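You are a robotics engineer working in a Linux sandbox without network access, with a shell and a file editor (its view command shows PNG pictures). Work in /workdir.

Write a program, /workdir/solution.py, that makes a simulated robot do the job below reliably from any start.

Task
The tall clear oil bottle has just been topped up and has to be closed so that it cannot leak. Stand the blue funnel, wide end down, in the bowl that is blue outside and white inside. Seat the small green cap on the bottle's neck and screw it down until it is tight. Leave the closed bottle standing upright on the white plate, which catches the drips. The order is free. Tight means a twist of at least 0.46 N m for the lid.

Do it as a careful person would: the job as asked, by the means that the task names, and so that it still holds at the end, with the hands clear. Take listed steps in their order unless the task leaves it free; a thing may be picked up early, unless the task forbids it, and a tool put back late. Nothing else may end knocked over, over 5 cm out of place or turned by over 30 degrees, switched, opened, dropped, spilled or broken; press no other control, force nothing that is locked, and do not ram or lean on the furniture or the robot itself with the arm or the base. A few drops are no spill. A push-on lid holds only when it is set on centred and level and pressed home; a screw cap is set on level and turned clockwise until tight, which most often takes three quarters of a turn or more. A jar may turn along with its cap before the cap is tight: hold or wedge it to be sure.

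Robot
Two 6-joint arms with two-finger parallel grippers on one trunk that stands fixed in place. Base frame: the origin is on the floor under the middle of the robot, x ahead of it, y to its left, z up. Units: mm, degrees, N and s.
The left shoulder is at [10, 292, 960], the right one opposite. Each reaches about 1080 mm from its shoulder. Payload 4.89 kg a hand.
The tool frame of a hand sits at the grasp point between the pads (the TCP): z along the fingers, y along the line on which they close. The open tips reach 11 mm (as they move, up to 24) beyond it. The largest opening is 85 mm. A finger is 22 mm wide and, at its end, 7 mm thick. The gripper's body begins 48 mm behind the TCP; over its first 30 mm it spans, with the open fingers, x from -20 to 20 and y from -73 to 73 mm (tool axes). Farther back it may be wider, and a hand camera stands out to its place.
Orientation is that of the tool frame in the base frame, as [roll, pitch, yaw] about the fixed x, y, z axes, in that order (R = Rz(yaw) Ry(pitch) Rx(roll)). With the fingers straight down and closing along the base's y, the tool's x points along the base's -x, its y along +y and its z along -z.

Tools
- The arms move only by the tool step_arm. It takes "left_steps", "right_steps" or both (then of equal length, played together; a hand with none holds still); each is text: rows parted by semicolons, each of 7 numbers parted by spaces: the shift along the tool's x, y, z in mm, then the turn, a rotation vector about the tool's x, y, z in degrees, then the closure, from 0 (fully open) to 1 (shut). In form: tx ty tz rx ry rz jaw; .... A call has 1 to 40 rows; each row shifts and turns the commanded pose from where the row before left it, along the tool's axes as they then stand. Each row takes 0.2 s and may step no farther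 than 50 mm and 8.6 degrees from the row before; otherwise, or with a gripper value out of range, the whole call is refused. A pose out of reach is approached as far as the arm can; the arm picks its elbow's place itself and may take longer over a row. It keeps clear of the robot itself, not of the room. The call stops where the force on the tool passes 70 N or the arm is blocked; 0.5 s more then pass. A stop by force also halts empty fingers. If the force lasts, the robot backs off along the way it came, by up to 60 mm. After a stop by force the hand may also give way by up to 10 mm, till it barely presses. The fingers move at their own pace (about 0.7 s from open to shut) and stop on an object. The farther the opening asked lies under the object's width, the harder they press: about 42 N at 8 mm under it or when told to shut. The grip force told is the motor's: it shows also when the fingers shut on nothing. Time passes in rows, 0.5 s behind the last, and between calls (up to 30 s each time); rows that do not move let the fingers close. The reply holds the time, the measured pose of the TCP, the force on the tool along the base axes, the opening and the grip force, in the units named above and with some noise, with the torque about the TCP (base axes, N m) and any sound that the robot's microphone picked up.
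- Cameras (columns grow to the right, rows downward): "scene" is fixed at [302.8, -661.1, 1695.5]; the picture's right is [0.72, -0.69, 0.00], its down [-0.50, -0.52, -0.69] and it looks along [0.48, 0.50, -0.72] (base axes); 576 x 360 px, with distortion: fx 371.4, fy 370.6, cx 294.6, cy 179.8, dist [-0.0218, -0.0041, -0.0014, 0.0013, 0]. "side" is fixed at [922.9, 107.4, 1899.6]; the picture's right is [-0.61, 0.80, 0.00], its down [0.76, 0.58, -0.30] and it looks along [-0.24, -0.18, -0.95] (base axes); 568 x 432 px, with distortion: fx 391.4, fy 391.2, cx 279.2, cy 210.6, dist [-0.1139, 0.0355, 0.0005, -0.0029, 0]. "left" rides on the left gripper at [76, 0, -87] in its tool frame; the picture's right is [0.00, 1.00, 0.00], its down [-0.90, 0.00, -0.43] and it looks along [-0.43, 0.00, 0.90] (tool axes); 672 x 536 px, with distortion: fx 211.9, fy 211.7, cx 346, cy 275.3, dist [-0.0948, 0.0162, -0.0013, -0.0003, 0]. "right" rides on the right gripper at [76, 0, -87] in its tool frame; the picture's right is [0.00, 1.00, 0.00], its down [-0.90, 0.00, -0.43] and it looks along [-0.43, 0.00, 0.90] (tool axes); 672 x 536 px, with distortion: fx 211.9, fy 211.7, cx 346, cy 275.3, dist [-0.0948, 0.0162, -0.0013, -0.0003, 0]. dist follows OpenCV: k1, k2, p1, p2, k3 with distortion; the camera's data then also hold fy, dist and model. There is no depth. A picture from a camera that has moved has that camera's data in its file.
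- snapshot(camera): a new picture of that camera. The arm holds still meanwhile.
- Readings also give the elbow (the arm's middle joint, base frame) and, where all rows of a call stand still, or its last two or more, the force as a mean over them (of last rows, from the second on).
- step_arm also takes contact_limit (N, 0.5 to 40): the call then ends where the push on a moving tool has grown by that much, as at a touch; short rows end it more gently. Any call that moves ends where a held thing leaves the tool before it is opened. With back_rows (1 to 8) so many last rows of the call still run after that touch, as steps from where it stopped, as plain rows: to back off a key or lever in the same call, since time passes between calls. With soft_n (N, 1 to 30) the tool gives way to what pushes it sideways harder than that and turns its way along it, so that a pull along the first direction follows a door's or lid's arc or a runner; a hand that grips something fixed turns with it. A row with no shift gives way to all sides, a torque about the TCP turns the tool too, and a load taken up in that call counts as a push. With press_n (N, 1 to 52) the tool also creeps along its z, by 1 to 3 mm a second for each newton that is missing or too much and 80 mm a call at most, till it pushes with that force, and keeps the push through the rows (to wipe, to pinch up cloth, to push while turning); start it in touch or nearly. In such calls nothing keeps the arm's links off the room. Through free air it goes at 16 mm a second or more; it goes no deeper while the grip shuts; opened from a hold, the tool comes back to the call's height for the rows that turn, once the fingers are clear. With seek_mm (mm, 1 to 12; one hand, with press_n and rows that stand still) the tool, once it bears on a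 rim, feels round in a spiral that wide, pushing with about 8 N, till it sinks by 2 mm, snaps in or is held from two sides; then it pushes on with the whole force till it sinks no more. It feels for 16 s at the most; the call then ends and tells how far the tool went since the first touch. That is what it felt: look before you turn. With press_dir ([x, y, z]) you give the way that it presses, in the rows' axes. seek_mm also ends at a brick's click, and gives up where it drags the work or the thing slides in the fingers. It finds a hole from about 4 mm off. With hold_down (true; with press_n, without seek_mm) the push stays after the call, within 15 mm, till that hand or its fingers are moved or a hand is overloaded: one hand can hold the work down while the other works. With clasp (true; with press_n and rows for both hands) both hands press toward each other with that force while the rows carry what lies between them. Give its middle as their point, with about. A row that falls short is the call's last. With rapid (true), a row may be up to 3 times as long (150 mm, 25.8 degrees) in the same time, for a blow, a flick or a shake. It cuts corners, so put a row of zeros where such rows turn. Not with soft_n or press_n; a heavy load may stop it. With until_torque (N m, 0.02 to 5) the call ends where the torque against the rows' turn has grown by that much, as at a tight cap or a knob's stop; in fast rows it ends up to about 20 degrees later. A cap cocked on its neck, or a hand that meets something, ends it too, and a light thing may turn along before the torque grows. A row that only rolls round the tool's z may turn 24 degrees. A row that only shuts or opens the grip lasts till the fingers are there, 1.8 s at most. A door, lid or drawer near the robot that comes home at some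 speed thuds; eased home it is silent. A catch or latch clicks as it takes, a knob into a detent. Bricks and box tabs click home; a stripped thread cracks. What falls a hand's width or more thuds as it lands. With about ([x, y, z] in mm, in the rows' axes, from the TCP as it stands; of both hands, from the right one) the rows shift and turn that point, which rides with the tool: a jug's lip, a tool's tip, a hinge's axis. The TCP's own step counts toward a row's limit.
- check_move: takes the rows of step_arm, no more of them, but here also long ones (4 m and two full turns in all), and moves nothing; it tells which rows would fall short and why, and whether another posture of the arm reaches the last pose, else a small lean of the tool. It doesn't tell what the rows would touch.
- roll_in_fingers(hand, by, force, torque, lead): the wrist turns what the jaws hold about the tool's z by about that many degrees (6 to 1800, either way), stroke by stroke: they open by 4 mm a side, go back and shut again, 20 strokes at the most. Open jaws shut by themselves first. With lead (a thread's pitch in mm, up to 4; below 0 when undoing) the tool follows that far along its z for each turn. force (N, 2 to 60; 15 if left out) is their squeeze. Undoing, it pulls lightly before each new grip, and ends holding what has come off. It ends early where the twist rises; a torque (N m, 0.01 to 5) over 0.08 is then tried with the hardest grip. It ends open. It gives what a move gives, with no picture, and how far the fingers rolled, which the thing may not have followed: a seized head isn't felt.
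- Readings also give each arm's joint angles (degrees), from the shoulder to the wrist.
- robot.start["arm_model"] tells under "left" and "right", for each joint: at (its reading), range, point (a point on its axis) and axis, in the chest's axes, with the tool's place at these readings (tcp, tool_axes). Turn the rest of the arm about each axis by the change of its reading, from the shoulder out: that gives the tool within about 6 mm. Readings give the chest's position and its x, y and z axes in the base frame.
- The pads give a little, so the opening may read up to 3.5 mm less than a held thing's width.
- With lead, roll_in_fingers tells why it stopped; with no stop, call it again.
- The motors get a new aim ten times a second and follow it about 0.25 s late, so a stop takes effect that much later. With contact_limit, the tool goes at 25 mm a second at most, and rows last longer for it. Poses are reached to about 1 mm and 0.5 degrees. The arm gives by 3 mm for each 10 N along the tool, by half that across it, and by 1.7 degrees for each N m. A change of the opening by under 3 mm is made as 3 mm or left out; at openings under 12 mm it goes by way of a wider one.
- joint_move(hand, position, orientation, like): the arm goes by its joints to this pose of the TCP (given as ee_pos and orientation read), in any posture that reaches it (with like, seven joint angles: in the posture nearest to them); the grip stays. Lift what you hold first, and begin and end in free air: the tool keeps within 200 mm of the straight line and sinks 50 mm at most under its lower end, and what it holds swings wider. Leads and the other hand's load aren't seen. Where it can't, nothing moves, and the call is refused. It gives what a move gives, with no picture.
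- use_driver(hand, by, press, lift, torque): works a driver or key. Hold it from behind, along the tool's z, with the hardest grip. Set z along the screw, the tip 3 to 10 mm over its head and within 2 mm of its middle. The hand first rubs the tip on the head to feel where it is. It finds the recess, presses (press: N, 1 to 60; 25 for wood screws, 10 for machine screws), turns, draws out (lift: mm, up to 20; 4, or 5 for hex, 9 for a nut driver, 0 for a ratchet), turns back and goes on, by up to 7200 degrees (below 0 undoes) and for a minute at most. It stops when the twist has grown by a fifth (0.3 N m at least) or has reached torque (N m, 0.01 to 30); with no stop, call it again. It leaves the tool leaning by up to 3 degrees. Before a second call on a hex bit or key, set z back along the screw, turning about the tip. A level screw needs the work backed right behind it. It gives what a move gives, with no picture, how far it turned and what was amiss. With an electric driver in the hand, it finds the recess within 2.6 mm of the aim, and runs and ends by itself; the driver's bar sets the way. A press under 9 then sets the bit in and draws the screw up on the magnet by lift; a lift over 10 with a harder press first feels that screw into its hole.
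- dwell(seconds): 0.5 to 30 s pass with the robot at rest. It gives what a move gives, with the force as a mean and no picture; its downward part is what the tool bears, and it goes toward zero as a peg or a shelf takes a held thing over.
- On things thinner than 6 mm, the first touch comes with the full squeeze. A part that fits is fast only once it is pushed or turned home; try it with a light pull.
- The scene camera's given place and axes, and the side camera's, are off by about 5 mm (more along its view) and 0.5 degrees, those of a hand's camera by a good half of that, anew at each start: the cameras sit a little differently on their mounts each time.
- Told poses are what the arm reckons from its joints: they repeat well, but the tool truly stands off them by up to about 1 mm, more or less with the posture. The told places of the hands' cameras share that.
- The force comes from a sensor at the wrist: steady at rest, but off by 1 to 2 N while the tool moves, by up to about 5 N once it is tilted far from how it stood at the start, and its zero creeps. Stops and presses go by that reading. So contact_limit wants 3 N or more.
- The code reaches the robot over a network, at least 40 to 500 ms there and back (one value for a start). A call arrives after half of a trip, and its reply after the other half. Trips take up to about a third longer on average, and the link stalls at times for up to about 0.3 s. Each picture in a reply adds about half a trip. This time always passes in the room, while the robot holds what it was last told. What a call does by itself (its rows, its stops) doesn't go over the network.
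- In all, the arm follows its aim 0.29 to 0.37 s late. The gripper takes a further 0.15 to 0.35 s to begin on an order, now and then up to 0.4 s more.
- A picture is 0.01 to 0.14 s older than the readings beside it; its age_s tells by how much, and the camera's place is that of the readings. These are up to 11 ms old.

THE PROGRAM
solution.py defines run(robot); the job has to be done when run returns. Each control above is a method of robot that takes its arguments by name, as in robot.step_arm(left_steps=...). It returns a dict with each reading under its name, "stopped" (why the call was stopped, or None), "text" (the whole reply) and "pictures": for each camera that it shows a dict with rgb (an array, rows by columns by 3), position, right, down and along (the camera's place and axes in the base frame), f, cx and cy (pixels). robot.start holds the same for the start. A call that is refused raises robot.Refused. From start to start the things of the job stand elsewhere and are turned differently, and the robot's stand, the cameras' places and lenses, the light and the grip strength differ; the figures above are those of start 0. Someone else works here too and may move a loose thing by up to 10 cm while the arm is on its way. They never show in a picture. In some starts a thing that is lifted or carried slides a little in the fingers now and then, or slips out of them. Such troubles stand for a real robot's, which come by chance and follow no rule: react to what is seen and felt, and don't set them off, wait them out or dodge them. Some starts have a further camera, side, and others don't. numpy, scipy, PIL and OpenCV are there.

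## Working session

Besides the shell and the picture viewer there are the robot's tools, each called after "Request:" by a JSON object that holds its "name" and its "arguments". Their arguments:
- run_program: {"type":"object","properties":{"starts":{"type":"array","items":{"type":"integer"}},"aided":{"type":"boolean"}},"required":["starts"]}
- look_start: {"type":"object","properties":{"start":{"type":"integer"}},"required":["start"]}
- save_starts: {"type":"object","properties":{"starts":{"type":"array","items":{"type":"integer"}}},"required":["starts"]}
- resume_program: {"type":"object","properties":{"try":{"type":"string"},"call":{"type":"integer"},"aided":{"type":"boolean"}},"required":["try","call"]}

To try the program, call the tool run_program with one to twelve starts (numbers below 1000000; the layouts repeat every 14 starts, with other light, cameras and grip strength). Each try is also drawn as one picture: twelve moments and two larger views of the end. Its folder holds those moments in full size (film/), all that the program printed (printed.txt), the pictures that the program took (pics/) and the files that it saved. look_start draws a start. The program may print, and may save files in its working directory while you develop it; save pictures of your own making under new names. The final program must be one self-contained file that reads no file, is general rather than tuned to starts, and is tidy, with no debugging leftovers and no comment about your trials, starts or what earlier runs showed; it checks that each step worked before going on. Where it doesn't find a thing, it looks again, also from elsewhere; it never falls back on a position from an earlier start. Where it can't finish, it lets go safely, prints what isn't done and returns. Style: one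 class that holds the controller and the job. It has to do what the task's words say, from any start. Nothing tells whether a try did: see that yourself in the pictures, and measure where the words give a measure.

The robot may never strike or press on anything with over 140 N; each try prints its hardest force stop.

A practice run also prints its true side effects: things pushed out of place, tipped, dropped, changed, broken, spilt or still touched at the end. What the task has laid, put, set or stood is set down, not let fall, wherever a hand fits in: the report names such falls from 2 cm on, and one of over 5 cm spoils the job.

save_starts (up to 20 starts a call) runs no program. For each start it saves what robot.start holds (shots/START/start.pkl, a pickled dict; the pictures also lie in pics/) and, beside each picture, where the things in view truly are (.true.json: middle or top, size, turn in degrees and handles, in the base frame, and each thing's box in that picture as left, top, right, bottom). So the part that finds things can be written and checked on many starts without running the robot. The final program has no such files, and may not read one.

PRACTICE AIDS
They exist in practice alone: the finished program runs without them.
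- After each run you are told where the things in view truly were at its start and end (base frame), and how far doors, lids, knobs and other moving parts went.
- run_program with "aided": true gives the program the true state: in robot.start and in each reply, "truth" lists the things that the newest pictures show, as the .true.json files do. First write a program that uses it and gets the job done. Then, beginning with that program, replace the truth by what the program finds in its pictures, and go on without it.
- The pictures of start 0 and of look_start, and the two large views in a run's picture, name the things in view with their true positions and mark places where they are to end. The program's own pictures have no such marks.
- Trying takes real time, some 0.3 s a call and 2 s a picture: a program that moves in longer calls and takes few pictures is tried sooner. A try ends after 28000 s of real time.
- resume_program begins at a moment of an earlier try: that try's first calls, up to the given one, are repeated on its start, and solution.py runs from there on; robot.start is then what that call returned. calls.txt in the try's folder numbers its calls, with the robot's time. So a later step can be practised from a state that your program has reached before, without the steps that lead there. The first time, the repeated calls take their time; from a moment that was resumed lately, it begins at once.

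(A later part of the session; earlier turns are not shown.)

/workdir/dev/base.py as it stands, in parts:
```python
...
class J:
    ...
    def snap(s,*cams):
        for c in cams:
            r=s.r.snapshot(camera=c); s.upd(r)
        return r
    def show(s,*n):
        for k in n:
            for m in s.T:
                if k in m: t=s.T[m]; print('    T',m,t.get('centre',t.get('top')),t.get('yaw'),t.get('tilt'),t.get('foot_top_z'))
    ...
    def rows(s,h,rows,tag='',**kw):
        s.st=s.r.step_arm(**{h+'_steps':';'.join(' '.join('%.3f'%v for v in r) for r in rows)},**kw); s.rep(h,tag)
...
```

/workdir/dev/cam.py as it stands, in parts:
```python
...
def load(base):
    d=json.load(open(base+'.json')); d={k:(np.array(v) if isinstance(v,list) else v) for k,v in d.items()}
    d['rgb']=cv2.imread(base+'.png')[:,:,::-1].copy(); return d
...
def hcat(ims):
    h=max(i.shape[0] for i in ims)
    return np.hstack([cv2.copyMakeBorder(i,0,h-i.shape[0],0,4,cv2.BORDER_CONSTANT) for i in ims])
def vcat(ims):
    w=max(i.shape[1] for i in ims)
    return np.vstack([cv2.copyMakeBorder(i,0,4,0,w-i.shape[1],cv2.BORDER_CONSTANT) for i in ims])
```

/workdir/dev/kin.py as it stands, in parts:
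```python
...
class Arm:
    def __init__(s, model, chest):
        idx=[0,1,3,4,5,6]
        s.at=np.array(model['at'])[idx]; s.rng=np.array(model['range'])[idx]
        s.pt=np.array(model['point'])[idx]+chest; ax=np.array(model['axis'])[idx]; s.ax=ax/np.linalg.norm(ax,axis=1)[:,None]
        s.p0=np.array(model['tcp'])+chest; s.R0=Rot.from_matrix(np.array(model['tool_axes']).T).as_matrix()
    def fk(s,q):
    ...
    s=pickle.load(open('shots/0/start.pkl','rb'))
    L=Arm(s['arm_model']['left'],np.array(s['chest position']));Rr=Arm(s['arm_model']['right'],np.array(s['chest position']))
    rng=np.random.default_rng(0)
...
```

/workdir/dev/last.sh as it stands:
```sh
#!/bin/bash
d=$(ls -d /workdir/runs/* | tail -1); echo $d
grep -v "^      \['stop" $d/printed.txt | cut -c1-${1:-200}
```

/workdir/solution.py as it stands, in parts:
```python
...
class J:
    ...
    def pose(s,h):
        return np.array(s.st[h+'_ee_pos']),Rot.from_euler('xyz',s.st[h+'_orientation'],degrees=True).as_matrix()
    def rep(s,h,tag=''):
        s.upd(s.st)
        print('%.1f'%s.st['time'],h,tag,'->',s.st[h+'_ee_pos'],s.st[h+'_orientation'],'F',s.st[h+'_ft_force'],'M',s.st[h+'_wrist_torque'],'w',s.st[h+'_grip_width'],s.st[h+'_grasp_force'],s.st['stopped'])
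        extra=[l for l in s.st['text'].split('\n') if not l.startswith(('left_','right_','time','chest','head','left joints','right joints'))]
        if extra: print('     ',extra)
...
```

```bash
cd /workdir; dev/last.sh | grep -v "left M" | sed 's/right turn -> //' | cut -c1-150
```

```text
/workdir/runs/006_start7
96.9 [700.4, 20.2, 1022.9] [179.8, 0.1, 110.3] F [0.7, -2.8, 7.7] M [-0.15, 0.29, 0.07] w 36.0 33.7 None
98.4 [700.5, 20.4, 1022.9] [179.9, 0.1, 108.5] F [-0.9, -3.8, 7.6] M [-0.06, 0.14, 0.05] w 36.0 33.8 None
99.8 [700.5, 20.2, 1022.8] [179.9, 0.1, 106.9] F [-0.8, -4.0, 7.7] M [-0.04, 0.11, 0.05] w 36.0 33.4 None
101.3 [700.2, 19.9, 1022.8] [179.8, 0.1, 105.7] F [2.4, -2.6, 7.4] M [0.0, 0.26, 0.04] w 36.0 33.3 None
102.8 [700.5, 20.2, 1022.8] [179.9, 0.1, 104.0] F [-0.4, -3.1, 7.3] M [-0.18, 0.16, 0.06] w 36.0 33.6 None
104.2 [700.5, 20.3, 1022.8] [179.9, 0.1, 102.5] F [-0.7, -3.1, 5.4] M [-0.15, 0.08, 0.06] w 36.0 33.3 None
105.7 [700.5, 20.2, 1022.8] [180.0, 0.0, 100.9] F [-0.3, -2.9, 4.9] M [-0.27, 0.03, 0.04] w 36.0 33.3 None
    T lid [699.0, 22.0, 1008.0] 101.0 0 [999.0, 1017.0]
    T sunflower oil bottle [699.0, 21.0, 877.0] 170.0 0 [740.0, 1013.0]
107.4 [700.4, 20.3, 1022.8] [179.9, 0.1, 99.7] F [-0.4, -3.4, 5.7] M [-0.14, 0.16, 0.04] w 36.0 33.8 None
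108.9 [700.2, 20.0, 1022.7] [179.8, 0.1, 98.1] F [0.7, -2.0, 5.8] M [-0.09, 0.05, 0.04] w 36.0 33.7 None
110.3 [700.4, 20.1, 1022.7] [180.0, -0.1, 96.4] F [-0.6, -2.9, 5.0] M [-0.27, -0.05, 0.05] w 36.0 33.9 None
111.8 [700.4, 20.3, 1022.7] [179.9, 0.1, 95.3] F [-0.8, -2.6, 6.1] M [-0.24, 0.06, 0.05] w 36.0 33.2 None
113.3 [700.3, 20.4, 1022.7] [179.8, 0.1, 93.7] F [0.0, -3.5, 5.8] M [-0.07, 0.2, 0.05] w 36.0 33.8 None
114.7 [700.3, 20.1, 1022.6] [179.9, -0.1, 92.0] F [-0.3, -3.0, 5.2] M [-0.22, -0.01, 0.06] w 36.0 33.8 None
    T lid [699.0, 22.0, 1008.0] 92.0 0 [999.0, 1017.0]
    T sunflower oil bottle [699.0, 21.0, 877.0] 170.0 0 [740.0, 1013.0]
116.4 [700.3, 20.3, 1022.6] [179.8, 0.0, 90.8] F [-0.8, -3.0, 5.5] M [-0.18, 0.06, 0.05] w 36.0 33.4 None
117.9 [700.4, 20.3, 1022.6] [179.9, 0.0, 89.0] F [-1.0, -3.6, 5.3] M [-0.23, -0.03, 0.06] w 36.0 33.5 None
119.3 [700.2, 20.2, 1022.6] [179.8, 0.0, 87.9] F [0.2, -2.5, 5.6] M [-0.16, 0.1, 0.05] w 36.0 34.0 None
120.8 [700.1, 20.4, 1022.6] [179.8, 0.1, 86.2] F [-0.5, -4.0, 5.8] M [-0.01, 0.08, 0.05] w 36.0 33.0 None
122.3 [700.3, 20.4, 1022.6] [179.9, 0.1, 84.6] F [-1.1, -3.5, 5.2] M [-0.14, 0.1, 0.04] w 36.0 33.6 None
123.8 [700.1, 20.2, 1022.5] [179.8, 0.1, 82.9] F [0.4, -3.1, 5.2] M [-0.04, 0.11, 0.02] w 36.0 33.4 None
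    T lid [699.0, 22.0, 1008.0] 83.0 0 [999.0, 1017.0]
    T sunflower oil bottle [699.0, 22.0, 877.0] 170.0 0 [740.0, 1013.0]
125.5 [700.2, 20.4, 1022.5] [179.8, 0.1, 81.5] F [-0.6, -2.8, 6.1] M [-0.19, 0.14, 0.04] w 36.0 33.4 None
127.0 [700.1, 19.8, 1022.6] [179.8, 0.0, 79.8] F [0.0, -2.4, 5.9] M [-0.15, 0.05, 0.04] w 36.0 33.2 None
128.5 [700.3, 20.1, 1022.6] [179.9, 0.0, 78.7] F [-0.5, -3.5, 6.3] M [-0.2, -0.01, 0.06] w 36.0 33.6 None
129.9 [700.2, 20.2, 1022.6] [179.8, 0.1, 77.0] F [-0.1, -3.2, 5.8] M [-0.18, 0.21, 0.04] w 36.0 33.4 None
131.4 [700.1, 19.9, 1022.5] [179.9, 0.0, 75.4] F [0.2, -1.6, 6.1] M [-0.19, 0.05, 0.03] w 36.0 33.4 None
132.9 [700.3, 19.9, 1022.5] [179.9, 0.0, 74.3] F [-2.0, -1.9, 5.2] M [-0.15, 0.14, 0.04] w 36.0 33.7 None
    T lid [699.0, 22.0, 1008.0] 75.0 0 [999.0, 1017.0]
    T sunflower oil bottle [699.0, 22.0, 877.0] 170.0 0 [740.0, 1013.0]
134.6 [700.2, 20.2, 1022.5] [179.9, 0.0, 72.5] F [-0.7, -3.2, 5.3] M [-0.11, 0.13, 0.04] w 36.0 33.6 None
136.1 [700.4, 20.1, 1022.5] [179.9, 0.1, 71.0] F [-2.4, -2.9, 6.0] M [-0.05, 0.16, 0.05] w 36.0 33.5 None
137.5 [700.2, 20.3, 1022.5] [179.9, 0.1, 69.8] F [-1.3, -4.1, 5.8] M [-0.01, 0.1, 0.05] w 36.0 33.3 None
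139.0 [700.4, 20.2, 1022.5] [179.9, 0.1, 68.3] F [-2.8, -3.1, 5.9] M [-0.03, 0.12, 0.1] w 36.0 32.9 None
140.4 [700.2, 20.1, 1022.5] [179.9, 0.0, 66.9] F [-1.9, -2.3, 5.7] M [-0.1, 0.18, 0.15] w 36.0 33.1 None
141.9 [700.1, 20.3, 1022.5] [179.9, 0.1, 65.3] F [-0.6, -3.6, 6.1] M [-0.11, 0.19, 0.19] w 36.0 33.8 None
    T lid [699.0, 22.0, 1008.0] 66.0 0 [999.0, 1017.0]
    T sunflower oil bottle [699.0, 22.0, 877.0] 169.0 0 [740.0, 1013.0]
143.7 [700.2, 20.2, 1022.4] [179.9, 0.0, 63.9] F [-2.6, -3.5, 6.0] M [0.01, 0.15, 0.24] w 36.0 33.2 None
145.1 [700.1, 20.2, 1022.5] [-179.8, 0.1, 62.5] F [-3.0, -3.6, 5.4] M [0.03, 0.24, 0.29] w 36.0 33.4 None
```

```bash
cd /workdir; tail -2 runs/006_start7/calls.txt; cat > dev/e3.py <<'E'
def run(robot):
    j=J(robot); T=j.T; L='left'; Q='right'
    for i in range(22):
        j.rows(Q,[[0,0,0,0,0,3,1]]+[[0]*6+[1]]*2,'turn')
        if i%4==3: j.snap(Q); j.show('lid','bottle')
E
cat dev/base.py dev/e3.py > solution.py
```

```text
98 143.7 s step_arm
99 145.1 s step_arm
```

Request:
{"name": "resume_program", "arguments": {"try": "006_start7", "call": 99, "aided": true}}

```text
start 7: the program ran to its end; ended at 180 s after 27 calls; force stops 0; side effects: oil bottle is still touched; oil bottle/cap is still touched; picture: runs/007_start7/film.png
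truly, at the start (base frame, mm): funnel middle [768.0, 224.0, 802.0], turned -12.0 degrees; glaze bowl top [727.0, 451.0, 748.0], turned 75.0 degrees; sunflower oil bottle middle [906.0, -106.0, 876.0], turned 170.0 degrees; plate top [859.0, -340.0, 746.0], turned -17.0 degrees; cereal bowl middle [727.0, 451.0, 774.0], turned 75.0 degrees
truly, at the end (base frame, mm): funnel middle [768.0, 224.0, 802.0], turned -12.0 degrees; glaze bowl top [727.0, 451.0, 748.0], turned 75.0 degrees; sunflower oil bottle middle [700.0, 19.0, 877.0], turned 161.0 degrees; plate top [859.0, -340.0, 746.0], turned -17.0 degrees; lid middle [701.0, 16.0, 1008.0], turned 33.0 degrees; side plate middle [859.0, -340.0, 750.0], turned -17.0 degrees
-0.1, 0.03, 0.75] w 36.0 33.0 None
157.8 right turn -> [699.3, 20.9, 1022.3] [179.8, -0.1, 39.7] F [-2.2, -0.2, 6.4] M [-0.05, 0.06, 0.82] w 36.0 33.3 None
    T lid [699.0, 22.0, 1008.0] 41.0 0 [999.0, 1017.0]
    T sunflower oil bottle [699.0, 22.0, 877.0] 163.0 0 [740.0, 1013.0]
159.6 right turn -> [699.5, 21.1, 1022.2] [179.9, 0.1, 36.7] F [-4.7, -1.7, 5.1] M [-0.24, 0.02, 0.83] w 36.0 33.5 None
161.0 right turn -> [699.4, 21.2, 1022.2] [179.6, 0.1, 33.4] F [-4.7, -1.3, 5.7] M [-0.24, 0.12, 0.84] w 36.0 33.6 None
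163.3 right turn -> [699.0, 20.7, 1022.1] [179.6, 0.3, 30.7] F [-4.2, -1.2, 5.9] M [-0.39, 0.17, 0.86] w 36.0 33.4 None
164.3 right turn -> [699.0, 20.7, 1022.1] [179.6, 0.3, 30.6] F [-4.0, -1.1, 5.7] M [-0.4, 0.2, 0.81] w 36.0 33.2 None
      ['right hand out of reach, approached as far as the arm can: row 1 (row 1: joint 6 at its end (1 is at the shoulder); short by 1.0 mm and 3.0 degrees)']
    T lid [699.0, 22.0, 1007.0] 33.0 0 [998.0, 1017.0]
    T sunflower oil bottle [699.0, 22.0, 876.0] 161.0 0 [740.0, 1013.0]
166.1 right turn -> [698.9, 20.1, 1022.2] [179.8, 0.6, 30.4] F [-4.0, 1.8, 5.6] M [-0.47, 0.23, 0.8] w 36.0 33.1 None
167.5 right turn -> [699.0, 19.6, 1022.3] [-179.9, 0.4, 30.2] F [-6.2, 3.4, 6.0] M [-0.64, 0.18, 0.76] w 36.0 33.2 None
169.0 right turn -> [699.1, 18.6, 1022.2] [-179.7, 0.5, 30.0] F [-6.8, 4.6, 5.7] M [-0.51, 0.17, 0.81] w 36.0 33.7 None
170.4 right turn -> [699.3, 18.1, 1022.3] [-179.6, 0.5, 29.9] F [-7.5, 5.5, 5.8] M [-0.47, 0.13, 0.74] w 36.0 33.7 None
    T lid [699.0, 20.0, 1008.0] 33.0 1 [998.0, 1017.0]
    T sunflower oil bottle [699.0, 21.0, 877.0] 161.0 0 [740.0, 1014.0]
172.2 right turn -> [699.7, 17.7, 1022.4] [-179.4, 0.5, 29.6] F [-9.0, 6.4, 5.9] M [-0.47, 0.07, 0.76] w 36.0 33.6 None
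173.6 right turn -> [699.9, 16.7, 1022.5] [-179.2, 0.5, 29.4] F [-9.0, 7.4, 5.6] M [-0.5, 0.09, 0.73] w 36.0 33.9 None
175.1 right turn -> [700.0, 16.0, 1022.5] [-179.1, 0.5, 29.3] F [-9.4, 9.1, 6.6] M [-0.44, 0.15, 0.69] w 36.0 33.6 None
176.6 right turn -> [700.4, 15.3, 1022.6] [-178.7, 0.3, 29.0] F [-10.0, 11.0, 7.2] M [-0.71, 0.24, 0.7] w 36.0 33.7 None
    T lid [700.0, 17.0, 1008.0] 33.0 1 [998.0, 1018.0]
    T sunflower oil bottle [700.0, 20.0, 877.0] 161.0 1 [740.0, 1015.0]
178.3 right turn -> [700.4, 14.7, 1022.6] [-178.5, 0.4, 28.9] F [-10.5, 12.0, 7.8] M [-0.63, 0.3, 0.6] w 36.0 33.9 None
179.7 right turn -> [700.6, 14.2, 1022.7] [-178.2, 0.5, 28.9] F [-10.2, 13.4, 7.7] M [-0.73, 0.2, 0.56] w 36.0 33.9 None
```

```bash
cd /workdir; dev/last.sh | grep -v "left M" | sed 's/right turn -> //' | cut -c1-150 | head -14
```

```text
/workdir/runs/007_start7
146.6 [699.9, 20.3, 1022.3] [-179.9, -0.1, 59.5] F [-2.0, -2.0, 5.5] M [-0.04, 0.07, 0.34] w 36.0 33.5 None
148.1 [699.9, 20.5, 1022.3] [-179.8, -0.1, 56.7] F [-2.7, -2.6, 6.1] M [-0.08, 0.13, 0.43] w 36.0 34.0 None
150.2 [699.7, 21.0, 1022.5] [-179.8, -0.1, 53.5] F [-2.5, -1.7, 6.5] M [-0.17, 0.14, 0.35] w 36.0 33.8 None
151.7 [699.4, 20.7, 1022.5] [-179.8, -0.1, 51.0] F [-2.5, -0.1, 6.5] M [-0.13, 0.16, 0.45] w 36.0 33.4 None
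    T lid [699.0, 22.0, 1008.0] 52.0 0 [999.0, 1017.0]
    T sunflower oil bottle [699.0, 22.0, 876.0] 164.0 0 [740.0, 1013.0]
153.4 [699.4, 21.0, 1022.4] [-180.0, 0.1, 48.0] F [-3.8, -2.0, 5.9] M [-0.06, 0.23, 0.58] w 36.0 33.1 None
154.9 [699.5, 21.1, 1022.4] [-180.0, 0.1, 45.4] F [-4.2, -1.4, 5.8] M [-0.15, 0.17, 0.65] w 36.0 33.3 None
156.3 [699.4, 21.1, 1022.3] [179.9, 0.0, 42.5] F [-4.2, -1.6, 6.2] M [-0.1, 0.03, 0.75] w 36.0 33.0 None
157.8 [699.3, 20.9, 1022.3] [179.8, -0.1, 39.7] F [-2.2, -0.2, 6.4] M [-0.05, 0.06, 0.82] w 36.0 33.3 None
    T lid [699.0, 22.0, 1008.0] 41.0 0 [999.0, 1017.0]
    T sunflower oil bottle [699.0, 22.0, 877.0] 163.0 0 [740.0, 1013.0]
159.6 [699.5, 21.1, 1022.2] [179.9, 0.1, 36.7] F [-4.7, -1.7, 5.1] M [-0.24, 0.02, 0.83] w 36.0 33.5 None
```

Request:
{"name": "save_starts", "arguments": {"starts": [14,15,16,17,18,19,20,21,22,23,24,25,26,27,28,29,30,31,32,33]}}

```text
shots/14: start.pkl, pics/000_scene.true.json, pics/000_right.true.json, pics/000_left.true.json, pics/000_side.true.json
shots/15: start.pkl, pics/000_scene.true.json, pics/000_right.true.json, pics/000_left.true.json, pics/000_side.true.json
shots/16: start.pkl, pics/000_scene.true.json, pics/000_right.true.json, pics/000_left.true.json, pics/000_side.true.json
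shots/17: start.pkl, pics/000_scene.true.json, pics/000_right.true.json, pics/000_left.true.json, pics/000_side.true.json
shots/18: start.pkl, pics/000_scene.true.json, pics/000_right.true.json, pics/000_left.true.json, pics/000_side.true.json
shots/19: start.pkl, pics/000_scene.true.json, pics/000_right.true.json, pics/000_left.true.json, pics/000_side.true.json
shots/20: start.pkl, pics/000_scene.true.json, pics/000_right.true.json, pics/000_left.true.json, pics/000_side.true.json
shots/21: start.pkl, pics/000_scene.true.json, pics/000_right.true.json, pics/000_left.true.json, pics/000_side.true.json
shots/22: start.pkl, pics/000_scene.true.json, pics/000_right.true.json, pics/000_left.true.json, pics/000_side.true.json
shots/23: start.pkl, pics/000_scene.true.json, pics/000_right.true.json, pics/000_left.true.json, pics/000_side.true.json
shots/24: start.pkl, pics/000_scene.true.json, pics/000_right.true.json, pics/000_left.true.json, pics/000_side.true.json
shots/25: start.pkl, pics/000_scene.true.json, pics/000_right.true.json, pics/000_left.true.json, pics/000_side.true.json
shots/26: start.pkl, pics/000_scene.true.json, pics/000_right.true.json, pics/000_left.true.json, pics/000_side.true.json
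shots/27: start.pkl, pics/000_scene.true.json, pics/000_right.true.json, pics/000_left.true.json, pics/000_side.true.json
shots/28: start.pkl, pics/000_scene.true.json, pics/000_right.true.json, pics/000_left.true.json, pics/000_side.true.json
shots/29: start.pkl, pics/000_scene.true.json, pics/000_right.true.json, pics/000_left.true.json, pics/000_side.true.json
shots/30: start.pkl, pics/000_scene.true.json, pics/000_right.true.json, pics/000_left.true.json, pics/000_side.true.json
shots/31: start.pkl, pics/000_scene.true.json, pics/000_right.true.json, pics/000_left.true.json, pics/000_side.true.json
shots/32: start.pkl, pics/000_scene.true.json, pics/000_right.true.json, pics/000_left.true.json, pics/000_side.true.json
shots/33: start.pkl, pics/000_scene.true.json, pics/000_right.true.json, pics/000_left.true.json, pics/000_side.true.json
```

```bash
cd /workdir; cat > dev/t.py <<'E'
from cam import *
import glob
ims=[]
for s in range(14,34):
    c=load(f'shots/{s}/pics/000_'+('left' if s%2 else 'right'))
    ims.append(c['rgb'][190:400,110:560,::-1])
cv2.imwrite('pics/a.png',vcat([hcat(ims[i:i+4]) for i in range(0,20,4)]))
import pickle
for s in range(14,34):
    st=pickle.load(open(f'shots/{s}/start.pkl','rb'))
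    T={}
    for f in glob.glob(f'shots/{s}/pics/*.true.json'):
        for t in json.load(open(f))['things']: T[t['name']]=t.get('centre',t.get('top'))
    print(s,list(st['pictures'])[3:],st['pictures']['left']['f'],T['funnel'],T['sunflower oil bottle'],T['plate'],T.get('lid'))
E
python3 dev/t.py
```

```text
14 ['side'] 211.9 [743.0, -54.0, 802.0] [890.0, 46.0, 876.0] [758.0, -462.0, 746.0] None
15 ['side'] 211.9 [783.0, 73.0, 802.0] [919.0, 63.0, 876.0] [817.0, -424.0, 746.0] None
16 ['side'] 211.9 [620.0, -63.0, 802.0] [872.0, 70.0, 876.0] [766.0, -416.0, 746.0] None
17 ['side'] 211.9 [706.0, 126.0, 802.0] [862.0, 87.0, 876.0] [694.0, -437.0, 746.0] None
18 ['side'] 211.9 [889.0, 151.0, 802.0] [640.0, -75.0, 876.0] [828.0, -480.0, 746.0] None
19 ['side'] 211.9 [920.0, 130.0, 802.0] [915.0, -54.0, 876.0] [760.0, -599.0, 746.0] None
20 ['side'] 211.9 [725.0, 197.0, 802.0] [943.0, -47.0, 876.0] [859.0, -355.0, 746.0] None
21 ['side'] 211.9 [768.0, 224.0, 802.0] [906.0, -106.0, 876.0] [859.0, -340.0, 746.0] None
22 ['side'] 211.9 [647.0, 241.0, 802.0] [945.0, -39.0, 876.0] [844.0, -489.0, 746.0] None
23 ['side'] 211.9 [641.0, 1.0, 802.0] [842.0, -247.0, 876.0] [691.0, -528.0, 746.0] None
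24 ['side'] 211.9 [740.0, 95.0, 802.0] [980.0, 108.0, 876.0] [845.0, -532.0, 746.0] None
25 ['side'] 211.9 [686.0, 58.0, 802.0] [832.0, 72.0, 876.0] [738.0, -491.0, 746.0] None
26 ['side'] 211.9 [775.0, 76.0, 802.0] [962.0, -38.0, 876.0] [899.0, -481.0, 746.0] None
27 ['side'] 211.9 [929.0, -58.0, 802.0] [793.0, -92.0, 876.0] [799.0, -407.0, 746.0] None
28 ['side'] 211.9 [743.0, -54.0, 802.0] [890.0, 46.0, 876.0] [758.0, -462.0, 746.0] None
29 ['side'] 211.9 [783.0, 73.0, 802.0] [919.0, 63.0, 876.0] [817.0, -424.0, 746.0] None
30 ['side'] 211.9 [620.0, -63.0, 802.0] [872.0, 70.0, 876.0] [766.0, -416.0, 746.0] None
31 ['side'] 211.9 [706.0, 126.0, 802.0] [862.0, 87.0, 876.0] [694.0, -437.0, 746.0] None
32 ['side'] 211.9 [889.0, 150.0, 802.0] [640.0, -75.0, 876.0] [828.0, -480.0, 746.0] None
33 ['side'] 211.9 [920.0, 130.0, 802.0] [915.0, -54.0, 876.0] [760.0, -599.0, 746.0] None
```

View /workdir/pics/a.png

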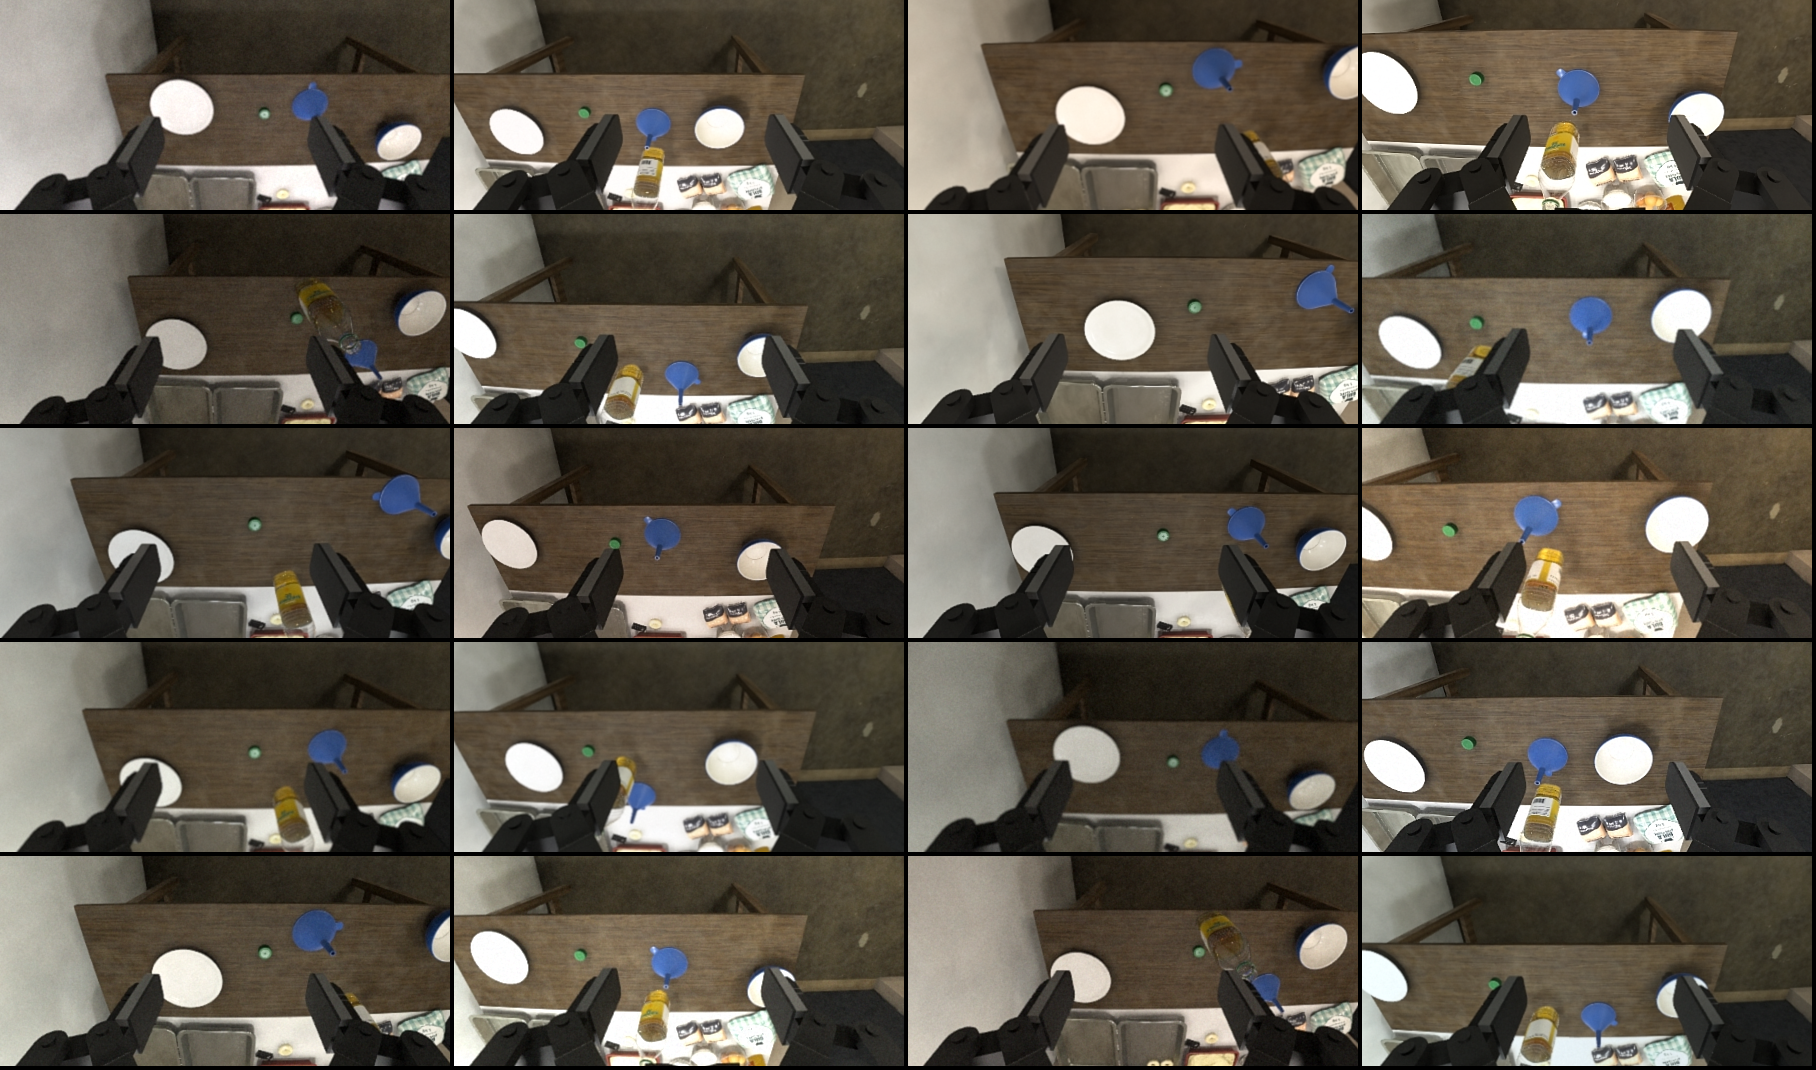

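```bash
cd /workdir; cat > dev/t.py <<'E'
from cam import *
import glob
def maps(rgb):
    r,g,b=cv2.GaussianBlur(rgb.astype(np.float32),(0,0),0.7).transpose(2,0,1)
    lo=np.minimum(np.minimum(r,g),b)
    return dict(blue=(b-np.maximum(r,g))/(b+20),green=(g-np.maximum(r,b))/(g+20),yellow=(np.minimum(r,1.3*g)-b)/(r+20),white=lo/np.percentile(lo,99))
rows=[]
for s in (18,25,28,16,21,32):
    c=load(f'shots/{s}/pics/000_'+('left' if s%2 else 'right')); m=maps(c['rgb'])
    ims=[c['rgb'][190:400,200:560,::-1]]
    for k,(a,b) in dict(blue=(0.05,0.3),green=(0.0,0.15),yellow=(0.42,0.62),white=(0.35,0.65)).items():
        ims.append(cv2.cvtColor((255*np.clip((m[k]-a)/(b-a),0,1)).astype(np.uint8)[190:400,200:560],cv2.COLOR_GRAY2BGR))
    rows.append(hcat(ims))
cv2.imwrite('pics/a.png',vcat(rows))
E
python3 dev/t.py
```

```text
(no output)
```

View /workdir/pics/a.png

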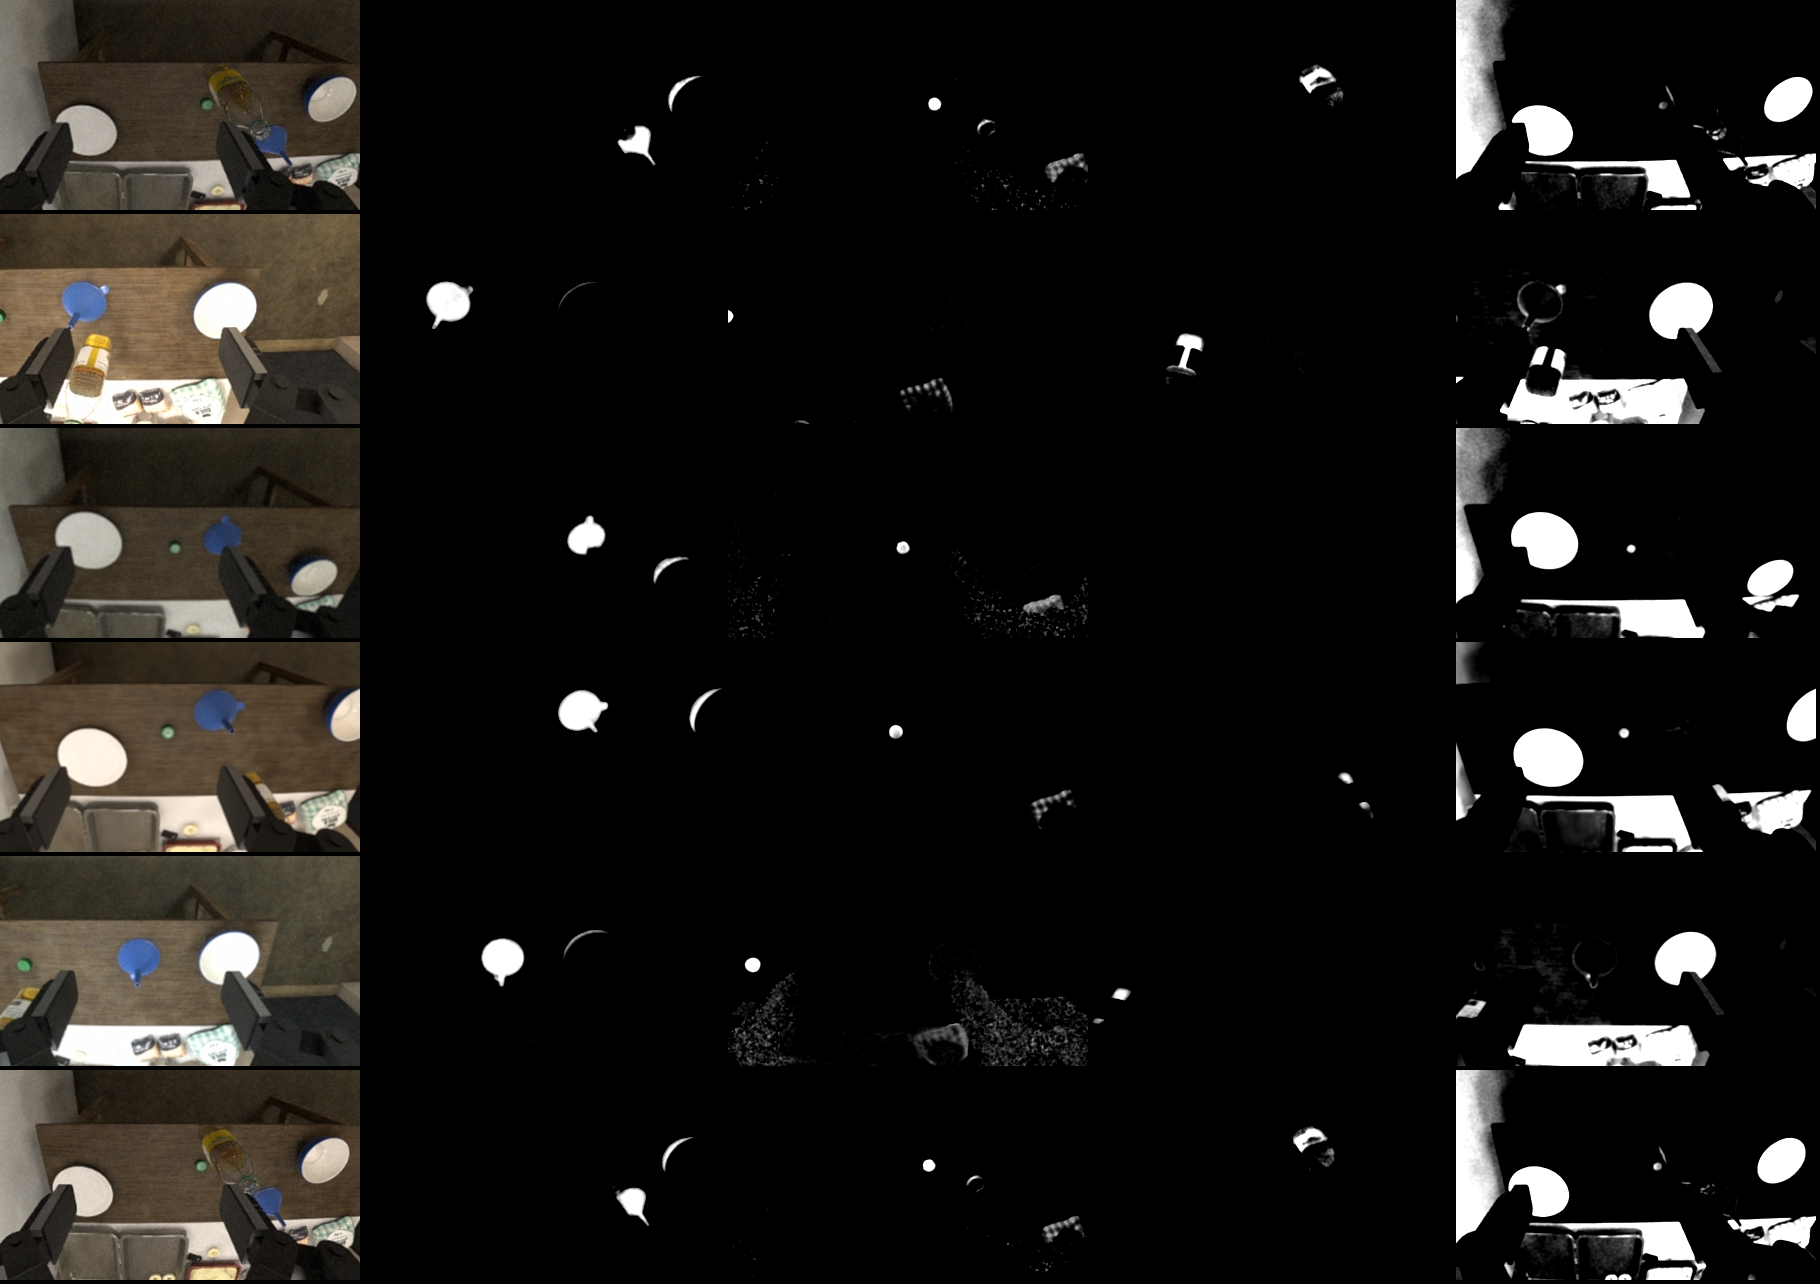

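```bash
cd /workdir; mkdir -p src
cat > src/00_head.py <<'E'
"""Stand the funnel in the bowl, screw the cap on the oil bottle and stand it on the plate.

A pose is [x, y, z, heading, pitch]: the place of the TCP, the compass direction of the
fingers and how far they point below the horizon. The jaws always close along a level line.
The place of a thing is the middle of its foot. Units are mm, degrees, N and N m.
"""
import cv2
import numpy as np
from scipy.optimize import least_squares
from scipy.spatial.transform import Rotation

HANDS = ("left", "right")
UP = np.array([0.0, 0.0, 1.0])
OPEN = 85.0
TABLE_HEIGHT = 750.0  # of a usual table; the true one is seen and then felt
LOOKOUT = {"left": (560, 230, 1230, -10, 62), "right": (560, -260, 1230, 5, 62)}

# What a camera sees of each thing: its colour, and circles as (height, radius).
LOOKS = {
    "funnel": ("blue", ((1, 57.5), (70, 8))),
    "bowl": ("white", ((67, 73),)),
    "plate": ("white", ((19, 100),)),
    "cap": ("green", ((0, 18.3), (17, 18.3))),
    "bottle": ("yellow", ((5, 42), (130, 42))),
}
# The room that each thing takes: upright cylinders as (bottom, top, radius).
BULK = {
    "funnel": ((0, 12, 78), (12, 70, 48), (70, 125, 10)),
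    "bowl": ((0, 68, 76),),
    "plate": ((0, 20, 100),),
    "cap": ((0, 18, 19),),
    "bottle": ((0, 195, 47), (195, 235, 38), (235, 278, 20)),
}
FOOT = {"funnel": 57, "bowl": 27, "plate": 58, "cap": 18, "bottle": 40}

SPOUT = 105  # heights above a thing's foot
SHOULDER = 220
RING = 253
NECK = 262
MOUTH = 273
CLOSED_CAP = 259
FUNNEL_SEAT = 58  # the funnel's foot above the table when it stands in the bowl
PLATE_FLOOR = 6
RING_RADIUS = 17.3
TAB_RADIUS = 68
TIGHT = 0.46
TIGHTEN_TO = 0.65


class Job:
    """The controller of the two arms and the job that they do."""

    def __init__(self, robot):
        self.robot = robot
        self.state = robot.start
        self.opening = {hand: OPEN for hand in HANDS}
        self.heading = {hand: 0.0 for hand in HANDS}
        self.load = {hand: None for hand in HANDS}
        self.chain = {hand: self.read_chain(hand) for hand in HANDS}
        self.table = TABLE_HEIGHT
        self.table_felt = False
        self.table_span = None
        self.at = {}
        self.done = set()

E
cat > src/10_arm.py <<'E'
    # ---------------------------------------------------------------- the arms' geometry

    def read_chain(self, hand):
        model = self.robot.start["arm_model"][hand]
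        chest = np.array(self.robot.start["chest position"], float)
        real = np.linalg.norm(model["axis"], axis=1) > 0.5
        axes = np.array(model["axis"], float)[real]
        return {
            "real": real,
            "at": np.array(model["at"], float)[real],
            "range": np.array(model["range"], float)[real],
            "points": np.array(model["point"], float)[real] + chest,
            "axes": axes / np.linalg.norm(axes, axis=1, keepdims=True),
            "tcp": np.array(model["tcp"], float) + chest,
            "frame": Rotation.from_matrix(np.array(model["tool_axes"], float).T).as_matrix(),
        }

    @staticmethod
    def frame(pose):
        heading, pitch = np.radians(pose[3:5])
        ch, sh, cp, sp = np.cos(heading), np.sin(heading), np.cos(pitch), np.sin(pitch)
        return np.array([[-ch * sp, -sh, ch * cp], [-sh * sp, ch, sh * cp], [-cp, 0.0, -sp]])

    @staticmethod
    def shifted(pose, by):
        return np.r_[pose[:3] + by, pose[3:]]

    def backed(self, pose, distance):
        return self.shifted(pose, -distance * self.frame(pose)[:, 2])

    def joints(self, hand):
        return np.array(self.state[hand + "_joint angles"], float)[self.chain[hand]["real"]]

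    def tool(self, hand):
        turn = Rotation.from_euler("xyz", self.state[hand + "_orientation"], degrees=True)
        return np.array(self.state[hand + "_ee_pos"], float), turn.as_matrix()

    def pose(self, hand):
        place, frame = self.tool(hand)
        heading = np.degrees(np.arctan2(-frame[0, 1], frame[1, 1]))
        heading += 360 * round((self.heading[hand] - heading) / 360)
        return np.r_[place, heading, np.degrees(np.arctan2(-frame[2, 2], -frame[2, 0]))]

    def bearing(self, hand, place):
        """The heading from the arm's base to a place."""
        dx, dy = place[:2] - self.chain[hand]["points"][0, :2]
        return np.degrees(np.arctan2(dy, dx))

    def forward(self, hand, angles):
        """The TCP, the tool's frame and the joints' points and axes at these angles."""
        chain = self.chain[hand]
        turns = Rotation.from_rotvec(chain["axes"] * np.radians(angles - chain["at"])[:, None])
        frame, shift, points, axes = np.eye(3), np.zeros(3), [], []
        for point, axis, turn in zip(chain["points"], chain["axes"], turns.as_matrix()):
            points.append(frame @ point + shift)
            axes.append(frame @ axis)
            shift = shift + frame @ (point - turn @ point)
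            frame = frame @ turn
        return frame @ chain["tcp"] + shift, frame @ chain["frame"], np.array(points), np.array(axes)

    def solve(self, hand, pose, angles):
        """Joint angles for a pose, clear of limits and of a stretched arm, or None."""
        low, high = (self.chain[hand]["range"] + [4, -4]).T.copy()
        low[2], low[4], high[4] = 14, 25, 155
        goal = self.frame(pose)
        for _ in range(25):
            tcp, frame, points, axes = self.forward(hand, angles)
            error = np.r_[pose[:3] - tcp, 300 * Rotation.from_matrix(goal @ frame.T).as_rotvec()]
            if np.linalg.norm(error) < 1:
                return angles
            jacobian = np.vstack([np.cross(axes, tcp - points).T, 300 * axes.T])
            step = np.degrees(jacobian.T @ np.linalg.solve(jacobian @ jacobian.T + 25 * np.eye(6), error))
            angles = np.clip(angles + step * min(1, 25 / np.abs(step).max()), low, high)
        return None

    # ---------------------------------------------------------------- keeping clear of things

    def arm_bulk(self, hand, angles, opening):
        """The forearm, wrist and hand as upright cylinders (x, y, bottom, top, radius)."""
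        tcp, frame, (_, _, elbow, wrist, knee, flange), _ = self.forward(hand, angles)
        along, outward = frame[:, 2], (wrist - knee) / np.linalg.norm(wrist - knee)
        links = ((elbow, wrist, 50, 7), (wrist + 15 * outward, knee, 46, 4),
                 (knee, flange - 100 * along, 46, 3), (flange - 115 * along, tcp - 95 * along, 42, 5))
        balls = [(*point, radius) for a, b, radius, n in links for point in np.linspace(a, b, n)]
        parts = [(76, 0, -87, 28), (0, 0, -66, 26)]
        for side in (-1, 1):
            parts += [(0, side * (opening / 4 + 32), -58, 21), (0, side * (opening / 2 + 10), -22, 15),
                      (0, side * (opening / 2 + 2), 8, 11)]
        balls += [(*(tcp + frame @ part[:3]), part[3]) for part in np.array(parts, float)]
        x, y, z, radius = np.array(balls).T
        return np.c_[x, y, z - radius, z + radius, radius]

    @staticmethod
    def bulk(thing, place):
        return np.array([(*place[:2], place[2] + low, place[2] + high, radius)
                         for low, high, radius in BULK[thing]], float)

    @staticmethod
    def gap(these, those):
        """The least distance between two sets of upright cylinders."""
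        a, b = these[:, None], those[None]
        across = np.linalg.norm(a[..., :2] - b[..., :2], axis=2) - a[..., 4] - b[..., 4]
        return np.maximum(across, np.maximum(a[..., 2] - b[..., 3], b[..., 2] - a[..., 3])).min()

    def obstacles(self, hand, without=(), places=None):
        other = HANDS[1 - HANDS.index(hand)]
        things = [self.bulk(thing, place) for thing, place in {**self.at, **(places or {})}.items()
                  if thing not in without]
        return np.vstack(things + [self.arm_bulk(other, self.joints(other), self.opening[other])])

    def clearance(self, hand, poses, obstacles, opening=OPEN, load=None, angles=None):
        """The least room along straight lines through the poses; -inf if out of reach.

        A load is (thing, its place from the TCP). The wall is taken to begin close beyond
        the plate, since the table ends there.
        """
        wall = min(self.at["plate"][1] - 195 if "plate" in self.at else 0, -640)
        angles = self.chain[hand]["at"] if angles is None else angles
        least = np.inf
        for pose in [poses[0]] + self.between(poses, 25, 12):
            angles = self.solve(hand, pose, angles)
            if angles is None:
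                return -np.inf
            arm = self.arm_bulk(hand, angles, opening)
            least = min(least, self.gap(arm, obstacles), (arm[:, 1] - arm[:, 4]).min() - wall,
                        arm[:-8, 2].min() - self.table)
            if load:
                least = min(least, self.gap(self.bulk(load[0], pose[:3] + load[1]), obstacles))
            if least < 0:
                break
        return least

    # ---------------------------------------------------------------- moving

    @staticmethod
    def between(poses, step, turn, eased=False):
        """The poses along straight lines, at most step mm and turn degrees apart."""
        path = []
        for a, b in zip(poses[:-1], poses[1:]):
            rows = max(np.linalg.norm((b - a)[:3]) / step, np.linalg.norm((b - a)[3:]) / turn)
            count = max(1, int(np.ceil(rows * (1.5 if eased else 1))))
            shares = np.arange(1, count + 1) / count
            path += [a + share * (b - a) for share in (shares ** 2 * (3 - 2 * shares) if eased else shares)]
        return path

    def play(self, hand, shifts, **options):
        """Run rows of shifts and turns at the hand's present opening; tell why they stopped."""
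        closure = 1 - self.opening[hand] / OPEN
        text = ";".join(" ".join(f"{value:.3f}" for value in (*row, closure)) for row in shifts)
        self.state = self.robot.step_arm(**{hand + "_steps": text}, **options)
        return self.state["stopped"]

    def rest(self, hand, rows=2, **options):
        return self.play(hand, np.zeros((rows, 6)), **options)

    def follow(self, hand, poses, step, eased=False, **options):
        """Go along straight lines through the poses; tell why the hand stopped early."""
        path = self.between([self.pose(hand)] + [np.array(pose, float) for pose in poses], step, 7.5, eased)
        place, frame = self.tool(hand)
        for first in range(0, len(path), 40):
            rows = []
            for pose in path[first:first + 40]:
                goal = self.frame(pose)
                turn = Rotation.from_matrix(frame.T @ goal).as_rotvec(degrees=True)
                rows.append(np.r_[frame.T @ (pose[:3] - place), turn])
                place, frame = pose[:3], goal
            before = self.heading[hand]
            stopped = self.play(hand, rows, **options)
            self.heading[hand] = (before + pose[3]) / 2 if stopped else pose[3]
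            if stopped:
                return stopped
        return None

    def move(self, hand, *poses, step=35, eased=False, **options):
        """Go through the poses and make sure that the hand has arrived."""
        stopped = self.follow(hand, poses, step, eased, **options)
        if stopped:
            raise RuntimeError(f"the {hand} hand {stopped}")
        if np.linalg.norm(self.tool(hand)[0] - poses[-1][:3]) > 8:
            raise RuntimeError(f"the {hand} hand fell short of its aim")

    def settle(self, hand, pose):
        """Arrive as exactly as the arm can."""
        for _ in range(3):
            self.move(hand, pose, step=12)
            if np.linalg.norm(self.tool(hand)[0][:2] - pose[:2]) < 0.6:
                return

    def travel(self, hand, goal, without=()):
        """Go to a pose by the first route that is clear, with whatever the hand carries."""
        here, goal, load = self.pose(hand), np.array(goal, float), self.load[hand]
        obstacles = self.obstacles(hand, (*without, *(load[:1] if load else ())))
        high = max(self.table + MOUTH + 70 - (load[1][2] if load else 0), goal[2])
        lifted, above = (np.r_[pose[:2], max(pose[2], high), pose[3:]] for pose in (here, goal))
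        routes = [[goal], [lifted, goal], [above, goal], [lifted, above, goal]]
        if not load:
            hub = np.r_[LOOKOUT[hand][:2], high, (here[3:] + goal[3:]) / 2]
            routes += [[hub, goal], [hub, above, goal], [lifted, hub, goal], [lifted, hub, above, goal],
                       [self.backed(here, 80), hub, self.backed(goal, 80), goal]]
        rooms = []
        for route in routes:
            rooms.append(self.clearance(hand, [here] + route, obstacles, self.opening[hand], load,
                                        self.joints(hand)))
            if rooms[-1] > 25:
                break
        if max(rooms) < 0:
            raise RuntimeError(f"the {hand} hand finds no clear way")
        self.move(hand, *routes[int(np.argmax(rooms))], step=28 if load else 40, eased=bool(load))

    def set_jaws(self, hand, opening):
        self.opening[hand] = opening
        self.rest(hand)
        return self.state[hand + "_grip_width"]

E
cat > dev/collect.py <<'E'
import pickle
class Collect(Job):
    def snap(s,cam,tag):
        r=s.robot.snapshot(camera=cam)
        for t in r.get('truth',[]): s.T[t['name']]=t
        s.shots.append((tag,cam,r['pictures'][cam])); s.sync()
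    def sync(s):
        T=s.T; s.table=740
        if 'funnel' in T:
            f=T['funnel']; a=np.radians(f['yaw']); s.at['funnel']=np.r_[np.array(f['centre'][:2])-10*np.array([np.cos(a),np.sin(a)]),740]
        for k,n in (('bowl','glaze bowl'),('plate','plate'),('cap','lid'),('bottle','sunflower oil bottle')):
            if n in T: s.at[k]=np.r_[T[n].get('centre',T[n].get('top'))[:2],740.]
        s.log.append({k:v.copy() for k,v in s.at.items()}|{'tab':T['funnel']['yaw']})
    def try_(s,hand,poses,tag):
        for p in poses:
            p=np.array(p,float)
            if s.clearance(hand,[p],s.obstacles(hand))>10:
                try: s.travel(hand,p)
                except RuntimeError as e: print(tag,e); continue
                s.snap(hand,tag); return
        print('no pose',tag)
    def run(s):
        s.T={t['name']:t for t in s.robot.start['truth']}; s.shots=[]; s.log=[]; s.sync(); s.log=[]
        for h in HANDS: s.move(h,np.array(LOOKOUT[h],float))
        for h in HANDS: s.snap(h,'survey')
        f=s.at['funnel']; b=s.at['bottle']; w=s.at['bowl']; L='left'; Q='right'
        s.try_(L,[s.backed(np.r_[f+SPOUT*UP,s.bearing(L,f)+dh,p],90) for p in (80,65,50,35) for dh in (0,-20,20)],'funnel')
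        s.try_(L,[np.r_[w+220*UP,s.bearing(L,w),p] for p in (70,50)],'bowl')
        for d in (130,70):
            s.try_(L,[s.backed(np.r_[b+NECK*UP,s.bearing(L,b)+dh,p],d) for p in (55,45,35,25) for dh in (0,-20,20)],'ring')
        s.travel(L,LOOKOUT[L])
        if 'cap' in s.at:
            c=s.at['cap']
            s.try_(Q,[np.r_[c+h*UP,hd,90] for h in (80,340) for hd in (0,90,-90)],'cap')
        s.try_(Q,[s.backed(np.r_[b+NECK*UP,s.bearing(Q,b),p],100) for p in (90,75,60,45,30)],'ring')
        pickle.dump((s.shots,s.log),open('shots.pkl','wb'))
        print(s.log[0]); print(s.log[-1])
def run(robot):
    Collect(robot).run()
E
cat > dev/build.sh <<'E'
#!/bin/bash
cd /workdir; cat src/*.py $1 > solution.py; python3 -m py_compile solution.py
E
chmod +x dev/build.sh; dev/build.sh dev/collect.py
```

```text
(no output)
```

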